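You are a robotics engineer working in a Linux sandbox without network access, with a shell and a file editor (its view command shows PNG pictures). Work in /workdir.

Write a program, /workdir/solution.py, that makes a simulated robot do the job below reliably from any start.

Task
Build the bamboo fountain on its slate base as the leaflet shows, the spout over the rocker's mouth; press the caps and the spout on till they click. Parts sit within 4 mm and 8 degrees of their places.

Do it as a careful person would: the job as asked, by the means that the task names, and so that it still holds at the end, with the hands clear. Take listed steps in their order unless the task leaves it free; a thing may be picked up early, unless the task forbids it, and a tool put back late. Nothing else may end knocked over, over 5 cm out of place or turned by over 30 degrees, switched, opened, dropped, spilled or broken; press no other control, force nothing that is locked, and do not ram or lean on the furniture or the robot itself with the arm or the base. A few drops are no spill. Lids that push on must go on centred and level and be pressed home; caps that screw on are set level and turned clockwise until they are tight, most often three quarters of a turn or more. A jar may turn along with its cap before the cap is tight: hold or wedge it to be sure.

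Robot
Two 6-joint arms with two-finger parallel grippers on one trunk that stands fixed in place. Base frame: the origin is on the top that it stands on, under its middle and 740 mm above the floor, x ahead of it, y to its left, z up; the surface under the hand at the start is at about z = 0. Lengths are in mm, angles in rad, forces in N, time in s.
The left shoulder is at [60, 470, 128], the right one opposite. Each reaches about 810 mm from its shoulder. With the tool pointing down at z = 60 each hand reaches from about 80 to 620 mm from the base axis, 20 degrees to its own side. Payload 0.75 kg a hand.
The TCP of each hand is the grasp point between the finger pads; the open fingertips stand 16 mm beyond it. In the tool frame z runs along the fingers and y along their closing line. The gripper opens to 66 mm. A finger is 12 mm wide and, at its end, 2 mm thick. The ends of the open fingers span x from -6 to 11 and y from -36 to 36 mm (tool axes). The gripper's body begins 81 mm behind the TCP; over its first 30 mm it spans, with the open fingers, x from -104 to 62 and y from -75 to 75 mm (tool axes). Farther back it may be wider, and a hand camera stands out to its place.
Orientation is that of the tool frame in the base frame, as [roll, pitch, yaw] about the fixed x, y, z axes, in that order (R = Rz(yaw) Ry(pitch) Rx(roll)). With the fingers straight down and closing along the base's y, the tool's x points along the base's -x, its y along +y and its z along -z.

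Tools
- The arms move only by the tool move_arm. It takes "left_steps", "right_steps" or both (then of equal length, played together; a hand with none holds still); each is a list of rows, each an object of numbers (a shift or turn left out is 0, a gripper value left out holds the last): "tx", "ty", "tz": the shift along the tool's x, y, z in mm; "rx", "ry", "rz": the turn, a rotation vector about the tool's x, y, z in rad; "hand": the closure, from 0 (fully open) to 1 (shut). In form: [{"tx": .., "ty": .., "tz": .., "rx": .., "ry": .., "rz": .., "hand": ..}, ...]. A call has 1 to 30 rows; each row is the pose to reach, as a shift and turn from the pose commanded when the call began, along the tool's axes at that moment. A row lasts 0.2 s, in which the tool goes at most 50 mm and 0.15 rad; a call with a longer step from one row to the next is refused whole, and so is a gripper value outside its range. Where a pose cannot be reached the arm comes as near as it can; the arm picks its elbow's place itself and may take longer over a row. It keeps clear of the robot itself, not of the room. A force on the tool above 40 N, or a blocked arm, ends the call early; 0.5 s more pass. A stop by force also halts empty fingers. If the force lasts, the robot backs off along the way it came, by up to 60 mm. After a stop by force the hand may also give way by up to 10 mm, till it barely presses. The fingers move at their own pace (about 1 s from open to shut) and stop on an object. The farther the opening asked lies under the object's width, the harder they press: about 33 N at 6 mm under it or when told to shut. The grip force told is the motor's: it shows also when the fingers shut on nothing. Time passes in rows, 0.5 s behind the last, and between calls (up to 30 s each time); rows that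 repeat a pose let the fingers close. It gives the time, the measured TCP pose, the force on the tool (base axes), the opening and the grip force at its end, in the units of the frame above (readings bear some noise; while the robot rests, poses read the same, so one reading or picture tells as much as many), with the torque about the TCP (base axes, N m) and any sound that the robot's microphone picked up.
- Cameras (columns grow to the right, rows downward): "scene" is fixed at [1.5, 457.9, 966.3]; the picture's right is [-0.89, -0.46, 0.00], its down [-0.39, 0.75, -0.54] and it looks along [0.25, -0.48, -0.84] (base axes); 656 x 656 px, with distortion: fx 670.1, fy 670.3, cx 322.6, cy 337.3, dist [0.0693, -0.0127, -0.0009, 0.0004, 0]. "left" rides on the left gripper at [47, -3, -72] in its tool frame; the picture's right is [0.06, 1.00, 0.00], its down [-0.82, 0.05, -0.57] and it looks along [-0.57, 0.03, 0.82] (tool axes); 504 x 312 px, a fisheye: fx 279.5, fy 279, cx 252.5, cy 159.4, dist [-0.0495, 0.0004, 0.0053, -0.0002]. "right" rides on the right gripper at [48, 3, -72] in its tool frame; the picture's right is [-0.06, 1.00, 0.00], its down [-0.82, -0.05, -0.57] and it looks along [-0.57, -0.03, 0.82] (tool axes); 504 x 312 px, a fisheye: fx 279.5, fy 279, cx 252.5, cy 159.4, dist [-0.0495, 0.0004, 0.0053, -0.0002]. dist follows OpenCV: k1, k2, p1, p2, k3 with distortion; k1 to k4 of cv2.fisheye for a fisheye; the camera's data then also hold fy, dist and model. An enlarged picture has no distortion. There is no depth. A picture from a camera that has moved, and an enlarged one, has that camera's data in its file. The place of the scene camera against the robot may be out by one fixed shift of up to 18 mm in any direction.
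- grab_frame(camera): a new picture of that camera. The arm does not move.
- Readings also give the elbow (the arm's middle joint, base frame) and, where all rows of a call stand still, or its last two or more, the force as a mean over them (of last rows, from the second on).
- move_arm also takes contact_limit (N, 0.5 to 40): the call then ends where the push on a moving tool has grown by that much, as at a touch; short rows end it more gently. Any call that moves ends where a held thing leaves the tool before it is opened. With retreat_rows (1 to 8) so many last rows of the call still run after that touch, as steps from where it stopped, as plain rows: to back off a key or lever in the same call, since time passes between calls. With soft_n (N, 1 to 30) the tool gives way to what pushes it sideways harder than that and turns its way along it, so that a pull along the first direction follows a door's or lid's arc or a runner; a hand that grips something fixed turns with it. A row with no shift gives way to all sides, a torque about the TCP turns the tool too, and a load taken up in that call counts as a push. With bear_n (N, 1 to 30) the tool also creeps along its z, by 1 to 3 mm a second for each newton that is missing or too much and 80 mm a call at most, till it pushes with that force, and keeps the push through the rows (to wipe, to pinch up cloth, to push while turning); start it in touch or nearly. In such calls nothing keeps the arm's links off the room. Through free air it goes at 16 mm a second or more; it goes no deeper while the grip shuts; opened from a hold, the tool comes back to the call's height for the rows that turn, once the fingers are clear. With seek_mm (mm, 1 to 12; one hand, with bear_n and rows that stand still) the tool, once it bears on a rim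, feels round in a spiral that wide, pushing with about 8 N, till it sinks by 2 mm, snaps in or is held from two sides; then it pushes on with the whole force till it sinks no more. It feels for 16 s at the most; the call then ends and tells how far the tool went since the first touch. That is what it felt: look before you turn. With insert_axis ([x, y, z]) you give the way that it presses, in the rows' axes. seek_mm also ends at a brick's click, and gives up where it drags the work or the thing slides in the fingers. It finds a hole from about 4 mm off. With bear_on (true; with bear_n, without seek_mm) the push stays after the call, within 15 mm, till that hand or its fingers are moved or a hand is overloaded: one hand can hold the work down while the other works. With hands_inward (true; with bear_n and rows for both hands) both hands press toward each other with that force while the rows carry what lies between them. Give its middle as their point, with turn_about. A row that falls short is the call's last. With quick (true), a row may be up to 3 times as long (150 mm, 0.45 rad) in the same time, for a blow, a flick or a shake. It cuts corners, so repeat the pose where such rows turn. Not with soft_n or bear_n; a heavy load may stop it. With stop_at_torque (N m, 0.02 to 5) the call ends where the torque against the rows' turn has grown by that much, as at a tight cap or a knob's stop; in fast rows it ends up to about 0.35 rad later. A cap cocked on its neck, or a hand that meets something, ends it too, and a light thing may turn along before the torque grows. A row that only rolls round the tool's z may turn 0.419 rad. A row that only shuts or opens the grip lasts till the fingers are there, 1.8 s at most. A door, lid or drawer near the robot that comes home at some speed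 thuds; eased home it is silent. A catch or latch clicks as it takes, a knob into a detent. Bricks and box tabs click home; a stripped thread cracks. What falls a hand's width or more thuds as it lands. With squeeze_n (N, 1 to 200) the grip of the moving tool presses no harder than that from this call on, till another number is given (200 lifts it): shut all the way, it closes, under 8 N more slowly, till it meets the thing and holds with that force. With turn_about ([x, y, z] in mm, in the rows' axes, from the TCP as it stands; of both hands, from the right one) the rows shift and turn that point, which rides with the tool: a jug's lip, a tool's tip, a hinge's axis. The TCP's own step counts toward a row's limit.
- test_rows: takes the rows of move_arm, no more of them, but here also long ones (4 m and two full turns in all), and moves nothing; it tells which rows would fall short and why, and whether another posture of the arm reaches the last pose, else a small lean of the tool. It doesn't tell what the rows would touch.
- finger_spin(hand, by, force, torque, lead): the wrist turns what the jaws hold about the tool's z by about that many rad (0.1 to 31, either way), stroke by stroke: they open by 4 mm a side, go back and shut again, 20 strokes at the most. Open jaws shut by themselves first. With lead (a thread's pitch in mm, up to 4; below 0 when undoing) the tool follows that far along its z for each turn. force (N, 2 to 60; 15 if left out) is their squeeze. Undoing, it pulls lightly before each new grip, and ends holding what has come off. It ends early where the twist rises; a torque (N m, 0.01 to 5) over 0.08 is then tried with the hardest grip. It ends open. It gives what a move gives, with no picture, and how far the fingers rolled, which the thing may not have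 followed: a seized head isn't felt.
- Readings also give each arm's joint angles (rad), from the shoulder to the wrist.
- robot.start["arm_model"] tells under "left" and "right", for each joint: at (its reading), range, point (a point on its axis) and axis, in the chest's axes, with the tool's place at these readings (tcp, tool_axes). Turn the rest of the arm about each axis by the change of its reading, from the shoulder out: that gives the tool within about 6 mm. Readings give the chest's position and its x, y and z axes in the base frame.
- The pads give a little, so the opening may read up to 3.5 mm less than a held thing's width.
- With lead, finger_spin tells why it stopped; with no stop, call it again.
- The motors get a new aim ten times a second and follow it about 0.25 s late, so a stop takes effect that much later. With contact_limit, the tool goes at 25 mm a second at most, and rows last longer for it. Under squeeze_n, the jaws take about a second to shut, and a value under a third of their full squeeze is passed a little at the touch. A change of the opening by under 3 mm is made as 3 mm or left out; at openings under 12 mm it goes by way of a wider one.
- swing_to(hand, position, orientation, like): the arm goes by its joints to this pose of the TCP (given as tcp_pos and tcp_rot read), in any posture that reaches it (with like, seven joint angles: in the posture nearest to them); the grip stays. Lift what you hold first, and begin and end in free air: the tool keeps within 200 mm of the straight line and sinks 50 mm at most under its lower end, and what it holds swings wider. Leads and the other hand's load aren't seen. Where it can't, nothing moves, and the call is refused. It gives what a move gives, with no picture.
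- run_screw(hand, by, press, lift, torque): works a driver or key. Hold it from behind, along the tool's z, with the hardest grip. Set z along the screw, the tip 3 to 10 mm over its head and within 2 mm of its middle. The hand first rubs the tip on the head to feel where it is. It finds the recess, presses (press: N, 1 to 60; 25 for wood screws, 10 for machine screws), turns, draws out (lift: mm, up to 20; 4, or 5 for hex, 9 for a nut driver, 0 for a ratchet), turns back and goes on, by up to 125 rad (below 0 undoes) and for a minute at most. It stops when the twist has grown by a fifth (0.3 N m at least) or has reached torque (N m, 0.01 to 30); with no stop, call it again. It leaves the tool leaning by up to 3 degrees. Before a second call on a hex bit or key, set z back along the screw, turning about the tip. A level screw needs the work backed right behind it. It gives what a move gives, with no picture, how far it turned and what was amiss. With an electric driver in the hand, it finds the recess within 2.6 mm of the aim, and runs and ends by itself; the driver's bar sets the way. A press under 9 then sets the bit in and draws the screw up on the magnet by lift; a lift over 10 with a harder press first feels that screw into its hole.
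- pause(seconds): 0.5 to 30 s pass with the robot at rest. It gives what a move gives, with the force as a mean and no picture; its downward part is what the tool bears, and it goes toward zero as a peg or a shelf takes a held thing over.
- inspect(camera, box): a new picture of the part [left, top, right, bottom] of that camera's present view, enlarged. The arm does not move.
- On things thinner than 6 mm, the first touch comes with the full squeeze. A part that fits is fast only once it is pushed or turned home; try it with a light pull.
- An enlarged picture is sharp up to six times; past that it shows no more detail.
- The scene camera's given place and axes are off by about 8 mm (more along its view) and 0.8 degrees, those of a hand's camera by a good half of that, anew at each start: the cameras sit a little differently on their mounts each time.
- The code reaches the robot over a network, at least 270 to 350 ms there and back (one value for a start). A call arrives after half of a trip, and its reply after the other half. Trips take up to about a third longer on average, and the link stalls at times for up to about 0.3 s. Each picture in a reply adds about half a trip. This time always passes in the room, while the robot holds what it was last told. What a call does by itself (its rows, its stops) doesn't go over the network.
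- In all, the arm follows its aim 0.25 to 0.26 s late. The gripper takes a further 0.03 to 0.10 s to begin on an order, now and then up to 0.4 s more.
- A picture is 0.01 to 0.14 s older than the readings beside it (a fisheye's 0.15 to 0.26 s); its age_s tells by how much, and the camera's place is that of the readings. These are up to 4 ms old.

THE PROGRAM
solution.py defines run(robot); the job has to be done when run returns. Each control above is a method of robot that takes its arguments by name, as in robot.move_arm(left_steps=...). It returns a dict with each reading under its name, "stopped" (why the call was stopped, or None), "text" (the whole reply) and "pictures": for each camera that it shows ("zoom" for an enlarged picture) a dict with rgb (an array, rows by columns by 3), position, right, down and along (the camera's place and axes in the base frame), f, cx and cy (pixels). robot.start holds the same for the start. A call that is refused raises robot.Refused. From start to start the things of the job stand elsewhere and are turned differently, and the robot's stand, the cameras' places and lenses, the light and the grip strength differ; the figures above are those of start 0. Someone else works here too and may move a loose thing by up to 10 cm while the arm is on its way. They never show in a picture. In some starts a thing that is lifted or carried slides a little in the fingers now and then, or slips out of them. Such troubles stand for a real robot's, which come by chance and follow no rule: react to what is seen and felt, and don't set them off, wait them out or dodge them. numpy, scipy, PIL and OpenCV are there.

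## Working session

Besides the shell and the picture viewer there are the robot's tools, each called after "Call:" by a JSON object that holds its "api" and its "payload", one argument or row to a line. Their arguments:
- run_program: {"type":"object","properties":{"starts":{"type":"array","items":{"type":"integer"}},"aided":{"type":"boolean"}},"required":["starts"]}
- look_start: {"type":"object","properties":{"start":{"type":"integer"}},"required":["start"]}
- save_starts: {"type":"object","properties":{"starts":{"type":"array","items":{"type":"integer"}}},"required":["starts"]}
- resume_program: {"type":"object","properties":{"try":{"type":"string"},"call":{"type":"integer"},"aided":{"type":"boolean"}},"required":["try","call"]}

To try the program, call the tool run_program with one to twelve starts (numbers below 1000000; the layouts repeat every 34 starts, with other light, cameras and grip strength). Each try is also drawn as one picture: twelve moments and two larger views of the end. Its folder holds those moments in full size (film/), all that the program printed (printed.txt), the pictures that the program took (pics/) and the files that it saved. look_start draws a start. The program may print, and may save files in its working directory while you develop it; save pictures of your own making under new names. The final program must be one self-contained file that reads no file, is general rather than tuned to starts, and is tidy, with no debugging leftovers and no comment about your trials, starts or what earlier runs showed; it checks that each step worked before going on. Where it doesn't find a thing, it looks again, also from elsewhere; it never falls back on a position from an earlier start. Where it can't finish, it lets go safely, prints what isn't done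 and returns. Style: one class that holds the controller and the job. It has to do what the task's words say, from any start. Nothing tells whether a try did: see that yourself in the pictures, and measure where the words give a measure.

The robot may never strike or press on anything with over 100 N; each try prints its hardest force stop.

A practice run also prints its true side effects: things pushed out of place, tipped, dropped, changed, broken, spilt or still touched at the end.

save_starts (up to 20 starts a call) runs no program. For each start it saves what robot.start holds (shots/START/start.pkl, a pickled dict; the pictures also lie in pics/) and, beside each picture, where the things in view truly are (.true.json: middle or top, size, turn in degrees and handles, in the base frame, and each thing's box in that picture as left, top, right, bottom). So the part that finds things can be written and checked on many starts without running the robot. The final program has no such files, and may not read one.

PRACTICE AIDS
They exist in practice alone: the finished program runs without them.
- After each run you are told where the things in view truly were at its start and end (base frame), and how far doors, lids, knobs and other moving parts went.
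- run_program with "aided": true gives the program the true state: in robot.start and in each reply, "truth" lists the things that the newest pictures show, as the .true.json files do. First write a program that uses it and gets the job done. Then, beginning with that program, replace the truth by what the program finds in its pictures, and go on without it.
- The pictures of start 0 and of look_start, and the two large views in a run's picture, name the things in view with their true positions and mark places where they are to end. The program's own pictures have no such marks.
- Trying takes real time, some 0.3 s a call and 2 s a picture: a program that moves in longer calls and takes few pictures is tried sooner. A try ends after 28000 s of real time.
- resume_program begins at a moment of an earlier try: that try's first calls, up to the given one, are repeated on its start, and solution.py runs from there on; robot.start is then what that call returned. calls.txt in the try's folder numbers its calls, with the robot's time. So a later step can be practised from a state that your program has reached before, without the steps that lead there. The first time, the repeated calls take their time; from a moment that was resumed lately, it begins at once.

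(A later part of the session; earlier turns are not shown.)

```bash
cd /workdir && cat src/i_job.py src/y_dev.py src/z_run.py; cat build.py; ls dev
```

```text
    # ------------------------------------------------------------ close looks

    def close_views(self, points, border=14):
        return [view for view in (self.look(arm, points, border) for arm in (None, *self.arms)) if view]

    def close_fit(self, views, form, place, spread, without, worker=None, tries=1):
        """Fits a shape, and the base with it, to the views of all cameras.

        place(x, trim) is its pose for the six parameters x and a correction of the working hand's pose."""
        about = self.tool(worker)[:3, 3] if worker else None
        aims = [apply(view.camera, [0, 0, np.linalg.norm(place(np.zeros(6), np.eye(4))[:3, 3] - view.camera[:3, 3])]) for view in views]
        slack = [[0.5] * 3 + [0.0003] * 3 if view.arm is None else [2.0] * 3 + [0.004] * 3 for view in views]
        full_spread = spread_of(np.ones(6), [1.5] * 3, [0.005] * 3, *slack)
        full_spread[:6, :6] = spread

        def trim(x):
            return nudged(np.eye(4), x[6:12], about) if worker else np.eye(4)

        def poses(x):
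            cameras = [trim(x) @ view.camera if worker and view.arm is worker else nudged(view.camera, v, aim)
                       for view, aim, v in zip(views, aims, x[12:].reshape(-1, 6))]
            T = place(x[:6], trim(x))
            return [(camera, T) for camera in cameras] + [(camera, self.base.T) for camera in cameras]

        def run(start, reaches):
            screens = self.standing(without, self.base) + [(form, poses(start)[0][1], reaches[0] / 2 + 1)]
            pairs = [(view, form, self.standing(without)) for view in views] + [(view, BASE.form, screens) for view in views]
            result = fit(pairs, poses, full_spread, reaches, start)
            lines = result.lines[:len(views)]
            result.pairs = pairs  #dev
            result.T, result.trim, result.seen = result.poses[0][1], trim(result.x), sum(line.seen for line in lines)
            result.match = sum(line.match * line.seen for line in lines) / (result.seen + 5)
            return result

        best = None
        for attempt in range(tries):
            start = np.zeros(len(full_spread))
            start[:6] = self.random.multivariate_normal(np.zeros(6), spread) * min(attempt, 2)
            result = run(start, (10, 6, 3.5, 2))
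            if best is None or result.match > best.match:
                best = result
            if best.match > 0.8:
                break
        return run(best.x, (2, 1.5))

    def locate(self, part, T, worker, seated=False):
        """Looks closely at a part that should rest at T; gives its pose, or None if it is not there."""
        kind, middle = part.kind, apply(T, part.kind.form.centre)
        points = apply(T, kind.form.points)
        views = self.close_views(np.vstack([points, oblong(70, 70, SLAB, *middle[:2])]) if seated else points, 22)
        spread = spread_of([3, 3, 4], [0.08] * 3) if seated else spread_of([5, 5, 1], [0.04, 0.04, 0.1])
        if kind.turns and kind is not RAIL:
            spread[3:, 3:] += 0.05 * np.outer(T[:3, :3] @ kind.axis, T[:3, :3] @ kind.axis)
        result = self.close_fit(views, kind.form, lambda x, _: nudged(T, x, middle), spread, part, worker, 5)
        shown, fill = np.array([filled(view, camera, kind.form, result.T, self.standing(part))
                                for view, (camera, _) in zip(views, result.poses)]).T
        self.dev_show("locate " + kind.name, views, result, result.pairs)  #dev
        self.dev("    moved", apply(result.T, kind.form.centre) - middle, np.degrees(result.x[3:6]), "trim", result.x[6:9], "fill", fill, "match", result.match)  #dev
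        if result.match < 0.6 or shown @ fill < 0.55 * shown.sum():
            return None
        if worker:
            worker.trim = result.trim @ worker.trim
        return result.T

    def locate_load(self, arm):
        """Measures how the part lies in the fingers and where the hand is against the base."""
        kind, tool, grip = arm.held.kind, self.tool(arm), arm.grip
        points = apply(tool @ grip, kind.form.points)
        views = self.close_views(np.vstack([points, oblong(70, 70, SLAB, *points.mean(0)[:2])]))
        spread = spread_of([4, 1, 4], [0.03, 0.15, 0.03])
        if kind.turns:
            spread[3:, 3:] += 0.02 * np.outer(grip[:3, :3] @ kind.axis, grip[:3, :3] @ kind.axis)
        result = self.close_fit(views, kind.form, lambda x, trim: trim @ tool @ nudged(grip, x, PAD), spread, arm.held, arm, 10)
        self.dev_show("load " + kind.name, views, result, result.pairs)  #dev
        self.dev("    grip", result.x[:3], np.degrees(result.x[3:6]), "trim", result.x[6:9], np.degrees(result.x[9:12]), "tip", (result.T - tool @ grip)[:3, 3], "match", result.match)  #dev
        if result.match < 0.55:
            return False
        arm.trim, arm.grip = result.trim @ arm.trim, nudged(grip, result.x[:6], PAD)
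        return True

    def find_again(self, parts, near):
        self.things = [thing for thing in self.things if not any(thing is part for part in parts)]
        self.dev("FIND AGAIN", [part.kind.name for part in parts], near)  #dev
        self.search([part.kind for part in parts], near)

    def check_table(self):
        """Finds anew the loose things that the scene camera no longer shows at their places; tells if all were there."""
        loose = [thing for thing in self.things if thing.kind.grips and not thing.built]
        view = self.look(None, np.array([apply(thing.T, thing.kind.form.centre) for thing in loose]), 70) if loose else None
        shares = [filled(view, view.camera, thing.kind.form, thing.T, self.standing(thing)) for thing in loose] if view else []
        gone = [thing for thing, (shown, fill) in zip(loose, shares) if shown > 0.6 and fill < 0.35]
        for thing in gone:
            self.find_again([thing], thing.T[:3, 3])
        return not gone

    # ------------------------------------------------------------ handling parts

    def grip(self, arm, opening):
        self.play(arm, [arm.command], opening)

    def relax(self, arm):
        self.play(arm, [self.command_for(arm, arm.q, np.zeros(6))])

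    def take(self, part, carry):
        """Grips a part and lifts it clear; tells False if it or another thing has been moved meanwhile."""
        arm, hold = carry.arm, carry.hold
        self.travel(arm, self.posture(arm, backed(carry.start @ hold.tool, STANDOFF)), SPAN)
        T = self.locate(part, carry.start, arm)
        if T is None:
            self.find_again([part], apply(part.T, part.kind.form.centre))
            return False
        part.T = T
        if not alike(part.kind, T, carry.start, 7, 0.2) or not self.check_table():
            return False
        tool = T @ hold.tool
        tool = raised(tool, max(0, 2 - apply(tool, hand_points(carry.take_opening)[0])[:, 2].min()))
        self.slide(arm, backed(tool, 40), opening=carry.take_opening)
        self.settle(arm, backed(tool, 40), tolerance=2.0)
        self.slide(arm, backed(tool, 1), 12)
        self.settle(arm, tool, tolerance=0.9)
        grip = inv(self.tool(arm)) @ T
        self.grip(arm, 0)
        self.dev("  gripped", part.kind.name, arm.opening, "of", hold.width, self.reply[arm.side + "_finger_force"], self.dev_miss); self.dev_miss.clear()  #dev
        if not -5 < arm.opening - hold.width < 3:
            raise Setback(f"the fingers missed the {part.kind.name}")
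        arm.held, arm.grip, arm.width = part, pose(-apply(grip @ hold.tool, PAD)[1] * Y) @ grip, arm.opening
        self.follow(arm, self.line(arm, self.tool(arm), raised(self.tool(arm), 38), 8)[0] or [arm.q], 12, free=False)
        return True

    def check_load(self, arm):
        if arm.opening < arm.width - 6:
            raise Setback(f"the {arm.held.kind.name} slipped out of the fingers")

    def load_pose(self, arm):
        return self.tool(arm) @ arm.grip

    def tool_for(self, arm, T):
        """The tool pose that puts the held part at T."""
        return T @ inv(arm.grip)

    def align(self, arm, T, tip, tolerance):
        """Brings the held part to a pose, most exactly at one of its points, by sight."""
        for _ in range(4):
            self.settle(arm, self.tool_for(arm, T), apply(arm.grip, tip), 0.8 * tolerance)
            self.check_load(arm)
            seen = self.locate_load(arm)
            miss = apply(self.load_pose(arm), tip) - apply(T, tip)
            self.dev("    align", miss, np.degrees(offset(arm.held.kind, self.load_pose(arm), T)[1]), self.dev_miss); self.dev_miss.clear()  #dev
            if not seen or np.linalg.norm(miss * [1, 1, 0.3]) < tolerance and alike(arm.held.kind, self.load_pose(arm), T, 9, 0.03 * tolerance):
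                break

    def lower(self, arm, goal, catches, beyond=3.0):
        """Lowers the held part straight down to its goal, feeling its way at the heights where it may catch.

        Gives the height above the goal at which it came to a stand."""
        top = self.tool(arm)
        height = start = self.load_pose(arm)[2, 3] - goal[2, 3]
        while True:
            free = min([height - catch - 2 for catch in catches if height > catch - 6] + [height - 2, 18])
            height = max(height - max(free, 3.5), -beyond)
            q = self.posture(arm, raised(top, height - start))
            if q is None:
                raise Setback(f"the {arm.side} arm cannot reach")
            self.follow(arm, [q], 25, free=False)
            reached = self.load_pose(arm)[2, 3] - goal[2, 3]
            self.dev_miss.append((round(float(height), 1), *np.round(self.load_pose(arm)[:3, 3] - goal[:3, 3], 1).tolist()))  #dev
            if height <= -beyond or reached - height > 5:
                self.dev("    lower", self.dev_miss); self.dev_miss.clear()  #dev
                return reached

    def push(self, arm, point, forces, depth):
        """Bears straight down at a point with growing force, till it clicks or has sunk by a depth; then eases off."""
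        top = self.tool(arm)
        for force in forces:
            sunk = top[2, 3] - self.tool(arm)[2, 3]
            q = self.posture(arm, raised(top, -sunk))
            if q is None or self.clicked or sunk > depth:
                break
            frames = chain(np.zeros(3), q + arm.errors[:6])
            load = torques(frames, apply(frames.tool @ inv(top), point), -force * Z)
            command = self.command_for(arm, q, np.tanh(load * GIVE / 0.01)) + GIVE * load
            self.play(arm, np.linspace(arm.command, command, 3)[1:])
            self.dev("    push", force, self.tool(arm)[:3, 3] - top[:3, 3], self.reply[arm.side + "_force"])  #dev
        self.relax(arm)

    def let_go(self, arm, opening):
        """Opens the fingers and backs away along them."""
        self.relax(arm)
        if arm.held:
            arm.held.T, arm.held = self.load_pose(arm), None
        self.grip(arm, opening)
        self.follow(arm, self.line(arm, self.tool(arm), backed(self.tool(arm), STANDOFF), 8)[0] or [arm.q], 16)
        self.grip(arm, SPAN)

    def put(self, carry, step):
        """Carries the held part over its goal and sets it in."""
        arm, goal, kind = carry.arm, carry.end, carry.arm.held.kind
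        tip = np.zeros(3) if carry.entry else kind.form.centre
        catches = [carry.entry]
        if carry.final and kind is RAIL:
            tip, catches = apply(inv(goal) @ self.base.T, [*CANE_HOLES[0], goal[2, 3]]), [carry.entry - 18 * k for k in range(4)]
        if carry.final and kind is ROCKER:
            goal = goal @ pose(R=rot(-0.04 * Y))
        arm.trim = np.eye(4)
        self.travel(arm, self.posture(arm, self.tool_for(arm, raised(goal, carry.entry + 22))))
        self.check_load(arm)
        self.locate_load(arm)
        for attempt in range(4):
            self.slide(arm, self.tool_for(arm, raised(goal, carry.entry + 12)))
            self.align(arm, raised(goal, carry.entry + 5), tip, 1.0 if carry.entry else 3.0)
            height = self.lower(arm, goal, catches, 3.0 if carry.entry else 2.0)
            if carry.final and step.clicks and height < carry.entry - 3:
                break
            if 2 < height and min(abs(height - catch) for catch in catches) > 3.5:
                self.push(arm, goal[:3, 3], (6, 11), height)
                height = self.load_pose(arm)[2, 3] - goal[2, 3]
            if height < 2.5 or attempt == 3:
                break
            self.slide(arm, raised(self.tool(arm), carry.entry + 10 - height), 12, free=False)
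        self.let_go(arm, carry.put_opening)

    def goal_of(self, step):
        return self.base.T @ step.seat

    def press(self, part, step):
        """Presses a part that sits loosely on its place home with the shut fingertips."""
        top = apply(part.T, part.kind.form.points[:, 2].max() * Z)
        tools = np.array([pose(top, rot(k * np.pi / 8 * Z) @ rot((np.pi + lean) * Y)) @ pose(-TIP)
                          for k in range(16) for lean in (0, -0.15, 0.15, -0.3, 0.3)])
        choices = [(cost + 8 * (1 + tool[2, 2]) + np.linalg.norm(self.tool(arm)[:3, 3] - top) / 1500
                    + self.random.uniform(0, step.setbacks), arm, tool)
                   for arm in self.arms for cost, tool in zip(self.reach_costs(arm, tools, 30), tools) if np.isfinite(cost)]
        for _, arm, tool in sorted(choices, key=lambda choice: choice[0]):
            if self.room_at(arm, raised(tool, -5), 0, 30, self.obstacles(part))[0] < 1:
                break
        else:
            raise Setback(f"no hand can press the {part.kind.name}")
        self.make_way(arm, [raised(tool, STANDOFF), tool], apply(part.T, part.kind.skin[::6]))
        self.travel(arm, self.posture(arm, raised(tool, 35)), 0)
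        self.grip(arm, 0)
        self.locate(part, part.T, arm, seated=True)
        self.slide(arm, raised(tool, 8))
        self.settle(arm, raised(tool, 6), TIP, 1.2)
        self.slide(arm, raised(tool, -3), 6, free=False)
        self.push(arm, top, (9, 14, 19, 23, 27, 31, 34), 14)
        self.slide(arm, raised(tool, 50), 12, free=False)
        self.grip(arm, SPAN)
        return arm

    def make_way(self, arm, tools, points):
        """Parks the other hand clear of an arm's coming tool poses, with its camera on some points."""
        busy = [arm.q] + [self.posture(arm, tool) for tool in tools]
        self.watch(self.other(arm), points, [q for q in busy if q is not None])

    def bring(self, part, step):
        """Carries a part to its place or to a stop on the way; gives the arm that did, if any."""
        carry = self.plan(part, self.goal_of(step), step)
        tools = [T @ carry.hold.tool for T in (carry.start, carry.end)]
        self.make_way(carry.arm, [*(backed(tool, STANDOFF) for tool in tools), *tools, raised(tools[1], carry.entry + 5)],
                      apply(raised(carry.end, carry.entry + 5), part.kind.skin[::6]))
        if not self.take(part, carry):
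            return None
        self.clicked = False
        self.put(carry, step)
        return carry.arm

    def follow_up(self, part, step, worker):
        """Sees where a part has come to rest: where it was let go, in its place, or elsewhere."""
        for guess in (part.T, self.goal_of(step)):
            T = self.locate(part, guess, worker, seated=True)
            if T is not None:
                part.T = T
                self.dev("RESULT", part.kind.name, (inv(self.base.T) @ T)[:3, 3], np.array(offset(part.kind, T, self.goal_of(step))), self.clicked)  #dev
                return
        self.find_again([part], part.T[:3, 3])

    def advance(self, step):
        """Does the next thing that a step needs, and looks at what came of it."""
        kind, goal = step.kind, self.goal_of(step)
        parts = [thing for thing in self.things if thing.kind is kind and not thing.built]
        if not parts:
            if self.search([kind]):
                raise Setback(f"the {kind.name} was not found")
            return
        part = min(parts, key=lambda thing: np.linalg.norm((thing.T - goal)[:3, 3]))
        if alike(kind, part.T, goal, 5 if step.clicks else 3.2, 0.1) and (self.clicked or not step.clicks):
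            part.built, step.part, self.clicked = True, part, False
            return
        loose_on = step.clicks and not self.clicked and alike(kind, part.T, raised(goal, 3), 5, 0.12)
        arm = self.press(part, step) if loose_on else self.bring(part, step)
        if arm:
            self.follow_up(part, step, arm)

    def recover(self, step):
        """Frees the hands after a setback."""
        for arm in self.arms:
            part = arm.held
            if part or self.tool(arm)[2, 3] < CRUISE_HEIGHT + 15:
                self.let_go(arm, min(arm.opening + 20, SPAN))
            if part:
                self.follow_up(part, step, arm)

    def build(self):
        self.steps = leaflet_steps()
        self.survey()
        for step in self.steps:
            upset = False
            for _ in range(10):
                try:
                    if upset:
                        self.recover(step)
                    upset = False
                    self.advance(step)
                except Setback as setback:
                    self.dev("SETBACK", setback)  #dev
                    step.setbacks, upset = step.setbacks + 1, True
                if step.part or step.setbacks > 3:
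                    break
            if not step.part:
                break
        for arm in self.arms:
            self.watch(arm, apply(self.base.T, oblong(240, 120, 40)))
        print("not done:", [step.kind.name for step in self.steps if not step.part])

    #dev-begin
    dev_miss = []
    dev_count = 0

    def dev(self, *a):
        import time
        np.set_printoptions(precision=3, suppress=True, linewidth=220)
        print("[%6.1f c%4.0f]" % (self.reply["time_s"], time.process_time()), *[round(float(k), 2) if isinstance(k, (float, np.floating)) else k for k in a],
              file=open("log.txt", "a"))

    def dev_move(self, arm, was, batch):
        import sys
        f, names = sys._getframe(2), []
        while f and len(names) < 3:
            names.append(f.f_code.co_name)
            f = f.f_back
        print(self.reply["time_s"], arm.side, "/".join(names), len(batch), int(bool(arm.held)), *np.round(np.r_[was, batch[-1], arm.q, arm.lead.ravel(), backward(arm.shoulder, arm.read)], 5), *self.reply[arm.side + "_force"], arm.opening, file=open("moves.txt", "a"))

    def dev_reply(self, arm):
        extra = [l for l in self.reply["text"].split("\n") if not l.startswith(("time_s", "left_", "right_", "left joints allow", "right joints allow", "chest", "stops so far", "hardest press"))]
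        if extra or self.reply["stopped"]:
            self.dev("   reply:", arm.side, self.reply["stopped"], extra, arm.q)

    def dev_show(self, name, views, result, pairs=None):
        self.dev_count += 1
        ims = []
        for k, view in enumerate(views):
            im = view.rgb.copy()
            for l in ([result.lines[k]] if pairs is None else [l for l, p in zip(result.lines, pairs) if p[0] is view]):
                if len(l.at):
                    ok = ((abs(l.offset) < np.maximum(1.2, .6 * l.zoom)[:, None]) * l.strength).max(1) > .1
                    u = (l.pixels + .5).astype(int)
                    im[u[:, 1], u[:, 0]] = np.where(ok[:, None], [0, 255, 255], [255, 0, 0])
            ims.append(cv2.copyMakeBorder(im, 0, 656 - len(im), 0, 0, 0))
        cv2.imwrite("v%03d_%s.jpg" % (self.dev_count, name.replace(" ", "_")), np.hstack(ims)[:, :, ::-1], [cv2.IMWRITE_JPEG_QUALITY, 92, cv2.IMWRITE_JPEG_SAMPLING_FACTOR, cv2.IMWRITE_JPEG_SAMPLING_FACTOR_444])
        self.dev("  v%03d" % self.dev_count, name, " ".join("%.2f/%d" % (l.match, l.seen) for l in result.lines[:4]), "strain", result.strain)

    def dev_findings(self, findings):
        self.dev("  findings", len(findings))
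        self.last_findings = findings

    def dev_found(self, f):
        self.dev("found", f.kind.name, np.round(apply(f.T, f.kind.form.centre), 1), "z", np.round(f.T[:3, 2], 2), "fill", f.fill, "match", f.match, "shown", f.shown)

    def dev_state(self):
        import copy
        return {k: v for k, v in vars(self).items() if k not in ("robot", "things", "base", "last_findings", "reply", "steps")}, \
            [dict(vars(t), kind=t.kind.name) for t in self.things]

    def dev_dump(self, kinds, views):
        import pickle
        self.dev_count += 1
        pickle.dump((self.dev_state(), [k.name for k in kinds],
                     [dict(rgb=cv2.imencode(".png", v.rgb)[1], f=v.f, cx=v.centre[0] + .35, cy=v.centre[1] + .35, camera=v.camera, balance=v.balance, arm=v.arm, robot=[(f, v.camera @ T, m) for f, T, m in v.robot]) for v in views]),
                    open("search%03d.pkl" % self.dev_count, "wb"))
    #dev-end


def run(robot):
    FountainBuilder(robot).build()
import glob,sys,re
s=''.join(open(f).read() for f in sorted(glob.glob('/workdir/src/*.py')))
if 'final' in sys.argv:
    s=re.sub(r'\n *#dev-begin.*?#dev-end\n','',s,flags=re.S)
    s=''.join(l for l in s.splitlines(True) if not l.rstrip().endswith('#dev'))
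compile(s,'solution.py','exec'); open('/workdir/solution.py','w').write(s); print(len(s.splitlines()),'lines')
at.py
col.py
dims.py
ed.py
exp1.py
exp2.py
exp3.py
exp4.py
fing.py
fing2.py
fitbase.py
fitbase2.py
k2.py
k3.py
k4.py
kin.py
moved.py
mv.py
mv2.py
mv3.py
old_kin.py
plantest.py
rec.py
show.py
spout.py
sum.sh
t1.py
t2.py
t3.py
util.py
```

```bash
cd /workdir && cat dev/ed.py dev/rec.py dev/plantest.py dev/sum.sh dev/at.py dev/show.py dev/mv.py; ls runs; ls runs/012_4 | head -30; nproc; free -g
```

```text
import glob
def rep(a,b,n=1):
    hits=[f for f in sorted(glob.glob('/workdir/src/*.py')) if a in open(f).read()]
    assert len(hits)==1,(hits,a)
    s=open(hits[0]).read(); assert n==0 or s.count(a)==n,(s.count(a),a); open(hits[0],'w').write(s.replace(a,b))
def func(name,new):
    """replace a whole function or method"""
    import re
    for f in sorted(glob.glob('/workdir/src/*.py')):
        L=open(f).read().split('\n')
        for i,l in enumerate(L):
            m=re.match(r'( *)def %s\('%name,l)
            if m and len(m[1])==len(new.lstrip('\n'))-len(new.lstrip()) or m and not new:
                j=i+1
                while j<len(L) and (not L[j].strip() or L[j].startswith(m[1]+' ')): j+=1
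                while not L[j-1].strip(): j-=1
                if not new:
                    while not L[i-1].strip(): i-=1
                open(f,'w').write('\n'.join(L[:i]+(new.strip('\n').split('\n') if new else [])+L[j:])); return
    raise KeyError(name)
from util import *
import os,time,json
os.system('python /workdir/build.py >/dev/null') if 'nobuild' not in sys.argv else 0
G={}; exec(compile(open('/workdir/solution.py').read(),'/workdir/solution.py','exec'),G); globals().update({k:v for k,v in G.items() if k[0]!='_'})
KINDS={k.name:k for k in CANES+[POST,ROCKER,SPOUT,COLUMN,COLLAR,CAP,BOWL,STONE,RAIL,BASE,HOLDER,LEAFLET]}
def restore(state):
    b=FountainBuilder.__new__(FountainBuilder); vars(b).update(state[0]); b.reply={'time_s':0}
    b.things=[Bag(**dict(t,kind=KINDS[t['kind']])) for t in state[1]]; b.base=b.things[0]; b.dev=lambda *a:None
    return b
def get(f):
    state,kinds,vs=pickle.load(open(f,'rb')); views=[]
    for v in vs:
        v['rgb']=cv2.imdecode(v['rgb'],1); views.append(make_view(v,v['camera'],v['balance'],v['robot'])); views[-1].arm=v['arm']
    return restore(state),[KINDS[k] for k in kinds],views
def drawn(v,things=()):
    im=v.rgb.copy()
    for c,L in (((255,255,0),v.robot),((255,0,255),[(t.kind.form,inv(v.camera)@t.T,0) for t in things])):
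      for f,T,m in L:
        for s in f.solids:
            P=apply(T,s.points)
            if P[:,2].min()>10: cv2.polylines(im,[cv2.convexHull(project(v,P).round().astype(np.int32))],True,c,1)
    return im
def desc(f): return '%-13s'%f.kind.name+str(np.round(apply(f.T,f.kind.form.centre)))+str(np.round(f.T[:3,2],2))+' fill %.2f match %.2f shown %.1f worth %.0f'%(f.fill,f.match,f.shown,f.worth)
if __name__=='__main__':
    b,kinds,views=get(sys.argv[1]); F=[]
    b.dev_findings=F.append; b.dev_found=lambda f:print('FOUND',desc(f))
    import cProfile,pstats; p=cProfile.Profile(); p.enable()
    b.recognise([k for k in kinds if not k.grips],views); print([k.name for k in b.recognise([k for k in kinds if k.grips],views)])
    p.disable()
    if 'prof' in sys.argv: pstats.Stats(p).sort_stats('tottime').print_stats(8)
    for f in [f for L in F for f in L if any(a in f.kind.name for a in sys.argv[2:])][:12]: print(desc(f))
    sheet([drawn(v,b.things) for v in views][:24],6,size=330)
from rec import *
b,kinds,views=get(sys.argv[1]); b.dev_findings=lambda f:None; b.dev_found=lambda f:None
b.recognise([k for k in kinds if not k.grips],views); print([k.name for k in b.recognise([k for k in kinds if k.grips],views)])
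b.floor=0
np.set_printoptions(precision=2,suppress=True,linewidth=200)
b.dev=lambda *a:print(*[round(float(k),2) if isinstance(k,float) else k for k in a])
for step in leaflet_steps():
    goal=b.goal_of(step)
    for _ in range(3):
        part=min([t for t in b.things if t.kind.name==step.kind.name and not t.built],key=lambda t:np.linalg.norm((t.T-goal)[:3,3]))
        t=time.time()
        try: c=b.plan(part,goal,step)
        except Setback as e: print(e); part.built=True; break
        print('     %.1fs'%(time.time()-t)); part.T=c.end
        if c.final: part.built=True; break
#!/bin/bash
for d in /workdir/runs/$1_start${2:-*}; do echo "== $(basename $d) $(tail -1 $d/log.txt | cut -c1-16)"; grep -E "SETBACK|FIND AGAIN|reply|NOTE|PLAN [a-z ]* \[|calibrated" $d/log.txt | grep -v "heard: snap" | sed -E 's/(calibrated [a-z]* \[[^]]*\]).*/\1/; s/ pad .*//' | cut -c1-${3:-170}; done
from util import *
import re
# at.py run size start:time ...
ims=[]
for a in sys.argv[3:]:
    s,t=a.split(':'); d=f'/workdir/runs/{sys.argv[1]}_start{s}'
    V=[(abs(float(m[1])-float(t)),m[2]) for l in open(d+'/log.txt') if (m:=re.match(r'\[ *([\d.]+) c.*?\] +(v\d+)',l))]
    im=cv2.imread(glob.glob(f'{d}/{min(V)[1]}_*')[0])[:,:,::-1]
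    if im.shape[1]>1100: im=np.hstack([cv2.resize(im[:,:656],(504,504),interpolation=cv2.INTER_AREA),im[:504,656:]])
    ims.append(cv2.copyMakeBorder(im,0,0,0,1512-im.shape[1],0))
sheet(ims,1,size=int(sys.argv[2]) or None,gain=1.3)
from util import *
# show.py run cols size n1 n2 ...
run,cols,size=sys.argv[1:4]
d=glob.glob(f'/workdir/runs/{run.replace("_","_start")}')[0]
sheet([cv2.imread(glob.glob(f'{d}/v{int(n):03d}_*')[0])[:,:,::-1] for n in sys.argv[4:]],int(cols),size=int(size) or None,gain=1.15)
from util import *
g=load('a_'); globals().update({k:v for k,v in g.items() if k[0]!='_'})
def moves(d):
    M=[]
    for l in open(d+'/moves.txt'):
        w=l.split(); v=np.array(w[5:],float)
        M.append(Bag(t=float(w[0]),side=w[1],who=w[2],n=int(w[3]),held=int(w[4]),c0=v[:6],q0=v[6:12],c=v[12:18],q=v[18:24],lead=v[24:36].reshape(2,6),qr=v[36:42],f=v[42:45],op=v[45]))
    return M
def plot(series,W=560,H=230,yr=None):
    im=np.full((H,W,3),255,np.uint8); xs=np.hstack([s[0] for s in series]); x0,x1=xs.min(),xs.max(); y0,y1=yr
    for y in np.arange(-100,100,10): cv2.line(im,(0,int((y1-y)/(y1-y0)*H)),(W,int((y1-y)/(y1-y0)*H)),(0,0,0) if y==0 else (210,210,210))
    for x,y,c in series:
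        for a,b in zip(x,y): cv2.circle(im,(int((a-x0)/(x1-x0)*(W-1)),int(np.clip((y1-b)/(y1-y0),0,1)*(H-1))),1,c,-1)
    cv2.rectangle(im,(0,0),(W-1,H-1),(0,0,0)); return im
if __name__=='__main__':
    cols=[]
    for d,side in (('012_start7','right'),('012_start3','left'),('012_start0','right')):
        M=[m for m in moves('/workdir/runs/'+d) if m.side==side and 'follow' in m.who and 'lower' not in m.who and 'press' not in m.who]
        t=np.arange(len(M)); r=1e3*np.array([m.c+SAG*weight_torques(m.q)-m.q for m in M]); dq=np.array([m.q-m.q0 for m in M]); L=1e3*np.array([m.lead for m in M]); short=np.array([m.n<8 for m in M])
        cols.append([plot([(t,L[:,0,j],(170,200,255)),(t,L[:,1,j],(255,200,170)),(t[a:=short&(dq[:,j]>.001)],r[a,j],(220,0,0)),(t[a:=short&(dq[:,j]<-.001)],r[a,j],(0,0,220)),(t[~short],r[~short,j],(0,170,0))],yr=(-35,35)) for j in range(6)])
    sheet([c[j] for j in range(6) for c in cols],3)
001_start0
003_start0
004_start0
004_start15
004_start5
005_start5
006_start5
007_start0
007_start5
008_start0
008_start1
009_start1
010_start1
011_start1
012_start0
012_start15
012_start19
012_start2
012_start3
012_start35
012_start4
012_start7
2
               total        used        free      shared  buff/cache   available
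Mem:               3           0           3           0           0           3
Swap:              0           0           0ls: cannot access 'runs/012_4': No such file or directory
```

View /workdir/start0/pics/000_scene.png

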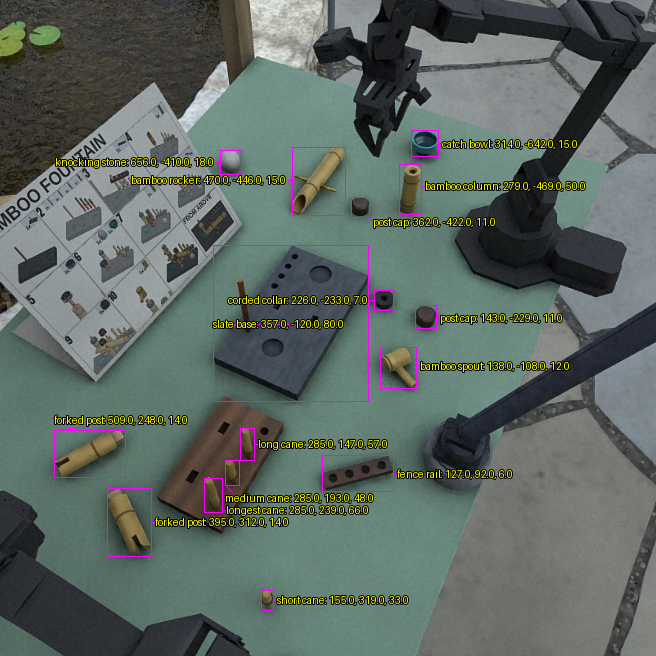

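```bash
cd /workdir && bash dev/sum.sh 012 | cut -c1-150; ls runs/012_start4 | grep -v '^v' | head -20; du -sh runs/*
```

```text
== 012_start0 [1745.7 c 110] R
[ 101.0 c   6] calibrated left [1, 3, 6, 4, 126, 12, 5, 3, 9, 6, 2]
[ 211.9 c  10] calibrated right [2, 1, 3, 1, 1, 2, 5, 5, 1, 1, 3]
[ 460.9 c  56] PLAN short cane left [233.277 -63.277   5.702] cost 4.43
[1170.3 c  83] PLAN post left [204.32  245.393  13.855] cost 3.97
[1228.5 c  88] PLAN post left [105.593  46.081  13.92 ] cost 4.2
== 012_start15 [1575.4 c 106] R
[ 100.3 c   6] calibrated left [1, 2, 10, 1, 5, 2, 1, 4, 3, 3, 6]
[ 206.8 c  10] calibrated right [3, 7, 3, 2, 4, 5, 2, 1, 1, 3, 4]
[ 987.5 c  65] PLAN post left [151.455  39.239  13.611] cost 1.58
[1006.7 c  70] PLAN post left [151.507  39.264  13.879] cost 1.61
[1014.4 c  75] PLAN post left [ 88.572 -59.201  13.972] cost 4.32
[1059.4 c  77] SETBACK the left arm cannot reach
[1443.9 c 101] PLAN spout left [409.666 380.      0.   ] cost 4.85
== 012_start19 [ 685.0 c  60] P
[ 106.4 c   6] calibrated left [1, 1, 2, 2, 1, 1, 3, 5, 2, 2, 9]
[ 222.6 c  10] calibrated right [3, 2, 6, 2, 3, 5, 4, 3, 3, 2, 2]
[ 619.2 c  55]    reply: left None ["left hand out of reach, approached as far as the arm can: row 22 (row 22: the arm would meet the robot's body; sh
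[ 622.7 c  55]    reply: left None ["left hand out of reach, approached as far as the arm can: row 1 (row 1: the arm would meet the robot's body; shor
[ 627.4 c  55]    reply: left None ["left hand out of reach, approached as far as the arm can: row 2 (row 2: the arm would meet the robot's body; shor
[ 628.7 c  55]    reply: left None ["left hand out of reach, approached as far as the arm can: row 2 (row 2: the arm would meet the robot's body; shor
[ 630.0 c  55]    reply: left None ["left hand out of reach, approached as far as the arm can: row 2 (row 2: the arm would meet the robot's body; shor
[ 631.3 c  55]    reply: left None ["left hand out of reach, approached as far as the arm can: row 2 (row 2: the arm would meet the robot's body; shor
[ 632.6 c  55]    reply: left None ["left hand out of reach, approached as far as the arm can: row 2 (row 2: the arm would meet the robot's body; shor
[ 634.0 c  55]    reply: left None ["left hand out of reach, approached as far as the arm can: row 3 (row 3: the arm would meet the robot's body; shor
[ 635.6 c  55]    reply: left None ["left hand out of reach, approached as far as the arm can: row 3 (row 3: the arm would meet the robot's body; shor
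[ 637.1 c  55]    reply: left None ["left hand out of reach, approached as far as the arm can: row 3 (row 3: the arm would meet the robot's body; shor
[ 638.7 c  55]    reply: left None ["left hand out of reach, approached as far as the arm can: row 3 (row 3: the arm would meet the robot's body; shor
[ 640.1 c  55]    reply: left None ["left hand out of reach, approached as far as the arm can: row 3 (row 3: the arm would meet the robot's body; shor
[ 641.6 c  55]    reply: left None ["left hand out of reach, approached as far as the arm can: row 3 (row 3: the arm would meet the robot's body; shor
[ 643.2 c  55]    reply: left None ["left hand out of reach, approached as far as the arm can: row 3 (row 3: the arm would meet the robot's body; shor
[ 644.8 c  55]    reply: left None ["left hand out of reach, approached as far as the arm can: row 3 (row 3: the arm would meet the robot's body; shor
[ 646.6 c  55] SETBACK the fingers missed the rail
[ 659.7 c  58] FIND AGAIN ['post'] [194.664 194.492   1.064]
== 012_start2 [1399.9 c  86] R
[ 108.4 c   6] calibrated left [2, 1, 19, 9, 4, 3, 7, 2, 35, 2, 2]
[ 198.1 c  10] calibrated right [16, 8, 3, 7, 8, 1, 1, 5, 2, 5, 9]
[ 702.4 c  55] PLAN collar right [180. -70.   0.] cost 2.59
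[1278.8 c  82] PLAN spout left [139.666 290.      0.   ] cost 4.32
== 012_start3 [1476.7 c  88] R
[  99.8 c   6] calibrated left [3, 2, 5, 5, 2, 2, 4, 4, 1, 4, 3]
[ 191.8 c  10] calibrated right [4, 7, 1, 3, 5, 4, 9, 2, 2, 2, 3]
[1368.0 c  85] PLAN spout left [199.666 190.      0.   ] cost 4.55
== 012_start35 [2145.4 c 114] R
[ 105.9 c   6] calibrated left [1, 2, 3, 3, 0, 3, 2, 3, 1, 7, 0]
[ 203.0 c  10] calibrated right [8, 11, 5, 5, 12, 5, 2, 3, 2, 9, 1]
[1215.0 c  67] SETBACK the right arm cannot reach
[1223.2 c  69] FIND AGAIN ['cap'] [319.468  61.159 134.176]
== 012_start4 [ 861.8 c  58] S
[ 101.8 c   6] calibrated left [4, 3, 2, 7, 5, 2, 5, 4, 3, 6, 6]
[ 200.4 c  10] calibrated right [4, 10, 5, 4, 6, 1, 5, 14, 3, 4, 4]
[ 846.5 c  56] SETBACK no hand can take the post where it lies
[ 854.9 c  56] SETBACK no hand can take the post where it lies
[ 861.8 c  57] SETBACK no hand can take the post where it lies
[ 861.8 c  58] SETBACK no hand can take the post where it lies
== 012_start7 [1459.6 c 141] R
[ 106.3 c   6] calibrated left [1, 6, 3, 5, 6, 3, 6, 3, 1, 3, 1]
[ 205.6 c  10] calibrated right [1, 4, 2, 6, 2, 4, 4, 2, 1, 1, 1]
[ 580.8 c  48] PLAN rail left [180.  20.   0.] cost 2.61
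[ 895.6 c  60] SETBACK the right arm cannot reach
[ 958.8 c  67] PLAN post left [179.246 281.494  13.944] cost 4.64
[ 971.2 c  68] FIND AGAIN ['post'] [364.038 118.716  35.314]
[ 998.0 c  79] PLAN post left [226.409 -17.675  13.938] cost 1.45
[1055.7 c  90] PLAN post right [226.548 -17.968  14.675] cost 1.5
[1117.0 c 100] PLAN post left [226.666 -18.216  14.12 ] cost 1.48
[1179.0 c 107] PLAN post left [226.62  -18.119  14.062] cost 1.49
[1216.1 c 115] PLAN post left [226.685 -18.258  14.24 ] cost 1.49
[1259.0 c 124] PLAN post left [226.896 -18.717  14.18 ] cost 1.48
[1296.3 c 131] PLAN post right [226.885 -18.692  13.954] cost 1.47
[1316.3 c 136] PLAN post left [168.516 248.056  13.921] cost 7.13
calls.txt
film
film.png
log.txt
moves.txt
pics
printed.txt
search025.pkl
solution.py
12M	runs/001_start0
6.1M	runs/003_start0
150M	runs/004_start0
149M	runs/004_start15
147M	runs/004_start5
26M	runs/005_start5
4.3M	runs/006_start5
57M	runs/007_start0
56M	runs/007_start5
5.1M	runs/008_start0
5.0M	runs/008_start1
62M	runs/009_start1
15M	runs/010_start1
226M	runs/011_start1
230M	runs/012_start0
161M	runs/012_start15
77M	runs/012_start19
171M	runs/012_start2
148M	runs/012_start3
301M	runs/012_start35
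101M	runs/012_start4
163M	runs/012_start7
```

```bash
cd /workdir && grep -n "post" runs/012_start7/log.txt | cut -c1-260 | head -70
```

```text
31:[ 309.0 c  37] found post [364.  118.7  35.3] z [ 0.01 -1.    0.  ] fill 0.95 match 0.99 shown 2.46
32:[ 309.0 c  37] found post [503.9 165.8  13.2] z [-0.46  0.89  0.01] fill 0.95 match 0.97 shown 2.93
201:[ 958.8 c  67] PLAN post left [179.246 281.494  13.944] cost 4.64 pad [ 0.  0. 50.] z [ 0.004 -0.261 -0.965] [ 0.004 -0.261 -0.965] 46 46
202:[ 971.2 c  68]   v073 locate post 0.23/138 0.10/166 0.11/90 0.94/322 strain 3.89
204:[ 971.2 c  68] FIND AGAIN ['post'] [364.038 118.716  35.314]
206:[ 998.0 c  70] found post [396.7 163.3  13.5] z [0.9  0.43 0.  ] fill 0.89 match 0.93 shown 2.32
207:[ 998.0 c  79] PLAN post left [226.409 -17.675  13.938] cost 1.45 pad [ 0.  0. 72.] z [-0.23  -0.111 -0.967] [ 0.23   0.111 -0.967] 46 46
208:[1017.5 c  80]   v075 locate post 0.96/218 0.98/184 0.93/72 0.94/305 strain 7.37
210:[1026.6 c  80]   gripped post 26.2 of 28 32.8 [[-1.2, -1.1, -2.5], [0.8, -0.3, -2.2], [0.2, 0.1, -0.9]]
211:[1039.0 c  81]   v076 load post 0.99/90 0.94/142 0.92/215 1.00/73 strain 1.99
213:[1043.4 c  81]   v077 load post 0.98/87 0.93/144 0.86/207 1.00/69 strain 2.07
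217:[1055.7 c  81]   v078 locate post 0.93/166 0.96/200 0.88/260 1.00/98 strain 2.32
219:[1055.7 c  81] RESULT post [   1.035 -127.537   13.718] [215.693   1.985] False
220:[1055.7 c  90] PLAN post right [226.548 -17.968  14.675] cost 1.5 pad [ 0.  0. 72.] z [ 0.24   0.114 -0.964] [ 0.24   0.114 -0.964] 46 46
221:[1088.7 c  91]   v079 locate post 0.95/90 0.88/236 0.99/228 1.00/90 strain 1.77
223:[1097.8 c  91]   gripped post 26.2 of 28 33.1 [[-0.3, -1.0, 0.1], [1.1, -0.3, -2.8], [0.3, 0.3, -0.2]]
224:[1101.6 c  91]   v080 load post 0.97/67 0.88/156 0.99/157 1.00/73 strain 4.16
226:[1104.7 c  91]   v081 load post 0.97/71 0.85/157 0.99/154 1.00/69 strain 1.75
230:[1117.0 c  91]   v082 locate post 0.97/100 0.89/237 0.98/230 1.00/92 strain 4.32
232:[1117.0 c  91] RESULT post [   1.485 -127.756   13.791] [215.961   1.992] False
233:[1117.0 c 100] PLAN post left [226.666 -18.216  14.12 ] cost 1.48 pad [ 0.  0. 72.] z [ 0.236  0.11  -0.966] [ 0.236  0.11  -0.966] 46 46
234:[1147.9 c 101]   v083 locate post 0.95/167 0.95/182 0.86/257 1.00/90 strain 1.87
236:[1158.5 c 101]   gripped post 26.2 of 28 32.9 [[-2.0, 0.8, 0.3], [-0.9, 1.0, -1.0], [0.9, -1.1, -0.4], [-0.1, 0.2, 1.8]]
237:[1162.2 c 102]   v084 load post 1.00/91 0.95/136 0.90/184 1.00/77 strain 1.5
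239:[1168.0 c 102]   v085 load post 0.98/91 0.95/141 0.83/177 1.00/67 strain 1.22
243:[1179.0 c 102]   v086 locate post 0.82/158 0.99/191 0.83/257 1.00/92 strain 3.03
245:[1179.0 c 102] RESULT post [  -3.745 -132.101   13.992] [219.741   1.854] False
246:[1179.0 c 107] PLAN post left [226.62  -18.119  14.062] cost 1.49 pad [ 0.  0. 72.] z [ 0.244  0.091 -0.966] [ 0.244  0.091 -0.966] 46 46
247:[1188.0 c 108]   v087 locate post 0.96/171 0.97/190 0.88/267 1.00/73 strain 1.71
249:[1196.5 c 108]   gripped post 26.6 of 28 32.9 [[0.6, -1.6, 0.4], [0.2, -0.4, -1.5]]
250:[1200.7 c 108]   v088 load post 0.96/95 0.96/142 0.94/200 1.00/73 strain 1.18
252:[1205.1 c 109]   v089 load post 1.00/92 0.98/147 0.85/191 1.00/65 strain 1.62
256:[1216.1 c 109]   v090 locate post 0.96/166 0.97/196 0.87/261 1.00/94 strain 1.89
258:[1216.1 c 109] RESULT post [   0.345 -129.143   13.763] [217.253   1.805] False
259:[1216.1 c 115] PLAN post left [226.685 -18.258  14.24 ] cost 1.49 pad [ 0.  0. 72.] z [ 0.237  0.11  -0.965] [ 0.237  0.11  -0.965] 46 46
260:[1226.0 c 116]   v091 locate post 0.97/167 0.99/186 0.87/261 1.00/81 strain 1.4
262:[1237.8 c 116]   gripped post 26.2 of 28 32.9 [[-0.5, 0.4, -2.9], [1.9, -0.3, -0.5], [2.2, 0.1, -0.3], [-0.9, 0.9, -1.8], [-0.2, -0.6, 0.3]]
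263:[1241.6 c 116]   v092 load post 0.98/88 0.96/137 0.92/188 1.00/79 strain 1.36
265:[1246.3 c 117]   v093 load post 1.00/83 0.96/145 0.83/181 1.00/67 strain 1.19
269:[1259.0 c 117]   v094 locate post 0.96/105 0.96/197 0.87/259 1.00/94 strain 1.94
271:[1259.0 c 117] RESULT post [   3.196 -127.386   13.721] [215.948   1.821] False
272:[1259.0 c 124] PLAN post left [226.896 -18.717  14.18 ] cost 1.48 pad [ 0.  0. 72.] z [ 0.237  0.108 -0.965] [ 0.237  0.108 -0.965] 46 46
273:[1270.0 c 125]   v095 locate post 0.97/169 1.00/198 0.86/262 1.00/90 strain 1.77
275:[1278.1 c 125]   gripped post 26.2 of 28 33.0 [[0.4, 0.7, 0.6], [-0.0, -0.4, 1.3]]
276:[1281.8 c 125]   v096 load post 0.98/90 0.96/134 0.95/177 1.00/79 strain 1.82
278:[1286.6 c 125]   v097 load post 1.00/70 0.97/137 0.88/166 1.00/67 strain 1.07
282:[1296.3 c 125]   v098 locate post 0.81/89 0.92/199 0.72/269 1.00/92 strain 3.61
284:[1296.3 c 125] RESULT post [  -5.333 -131.875   13.838] [219.673   1.77 ] False
285:[1296.3 c 131] PLAN post right [226.885 -18.692  13.954] cost 1.47 pad [ 0.  0. 72.] z [ 0.235  0.107 -0.966] [ 0.235  0.107 -0.966] 46 46
286:[1316.3 c 132]   v099 locate post 0.98/82 0.85/201 0.99/229 1.00/75 strain 3.37
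288:[1316.3 c 136] PLAN post left [168.516 248.056  13.921] cost 7.13 pad [ 0.  0. 72.] z [ 0.233  0.103 -0.967] [ 0.091  0.237 -0.967] 46 46
289:[1332.5 c 137]   v100 locate post 1.00/166 0.97/183 0.84/292 1.00/75 strain 1.82
291:[1343.1 c 137]   gripped post 26.6 of 28 33.8 [[-1.0, -0.7, -0.5], [1.1, -0.3, -1.5], [0.7, -0.8, 1.1], [0.1, -0.4, 1.0]]
292:[1350.0 c 137]   v101 load post 1.00/18 0.98/138 0.89/128 0.00/0 strain 1.14
294:[1354.4 c 137]   v102 load post 1.00/19 0.99/143 0.80/131 0.00/0 strain 0.97
298:[1365.5 c 138]   v103 locate post 0.94/85 0.99/194 0.87/209 0.00/0 strain 1.71
300:[1365.5 c 138] RESULT post [-264.281 -186.766   15.966] [330.367   1.669] False
301:[1365.5 c 138] PLAN post left final cost 1.0 pad [ 0.  0. 72.] z [ 0.322 -0.621 -0.715] [ 0.707  0.002 -0.707] 46 46
302:[1386.7 c 138]   v104 locate post 0.97/216 0.91/223 0.88/101 0.87/123 strain 1.83
304:[1396.0 c 139]   gripped post 26.6 of 28 32.7 [[0.0, -1.1, 1.5], [0.5, -2.0, -0.7], [0.7, -0.5, 0.3]]
305:[1407.1 c 139]   v105 load post 0.98/114 0.92/175 0.97/179 0.99/167 strain 1.89
307:[1416.7 c 139]   v106 load post 1.00/121 0.92/171 0.99/151 0.99/149 strain 1.64
310:[1423.7 c 140]   v107 load post 1.00/115 0.92/175 1.00/156 0.99/151 strain 1.17
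314:[1435.9 c 140]   v108 load post 1.00/112 0.91/176 0.99/151 0.99/149 strain 1.33
317:[1439.0 c 140]   v109 load post 0.98/118 0.91/176 1.00/151 0.99/147 strain 1.18
320:[1443.3 c 141]   v110 load post 1.00/113 0.91/172 0.98/153 0.99/147 strain 1.14
324:[1459.6 c 141]   v111 locate post 0.99/177 0.95/234 0.95/163 0.99/180 strain 1.64
326:[1459.6 c 141] RESULT post [ 5.51  36.371  7.488] [0.761 0.01 ] False
```

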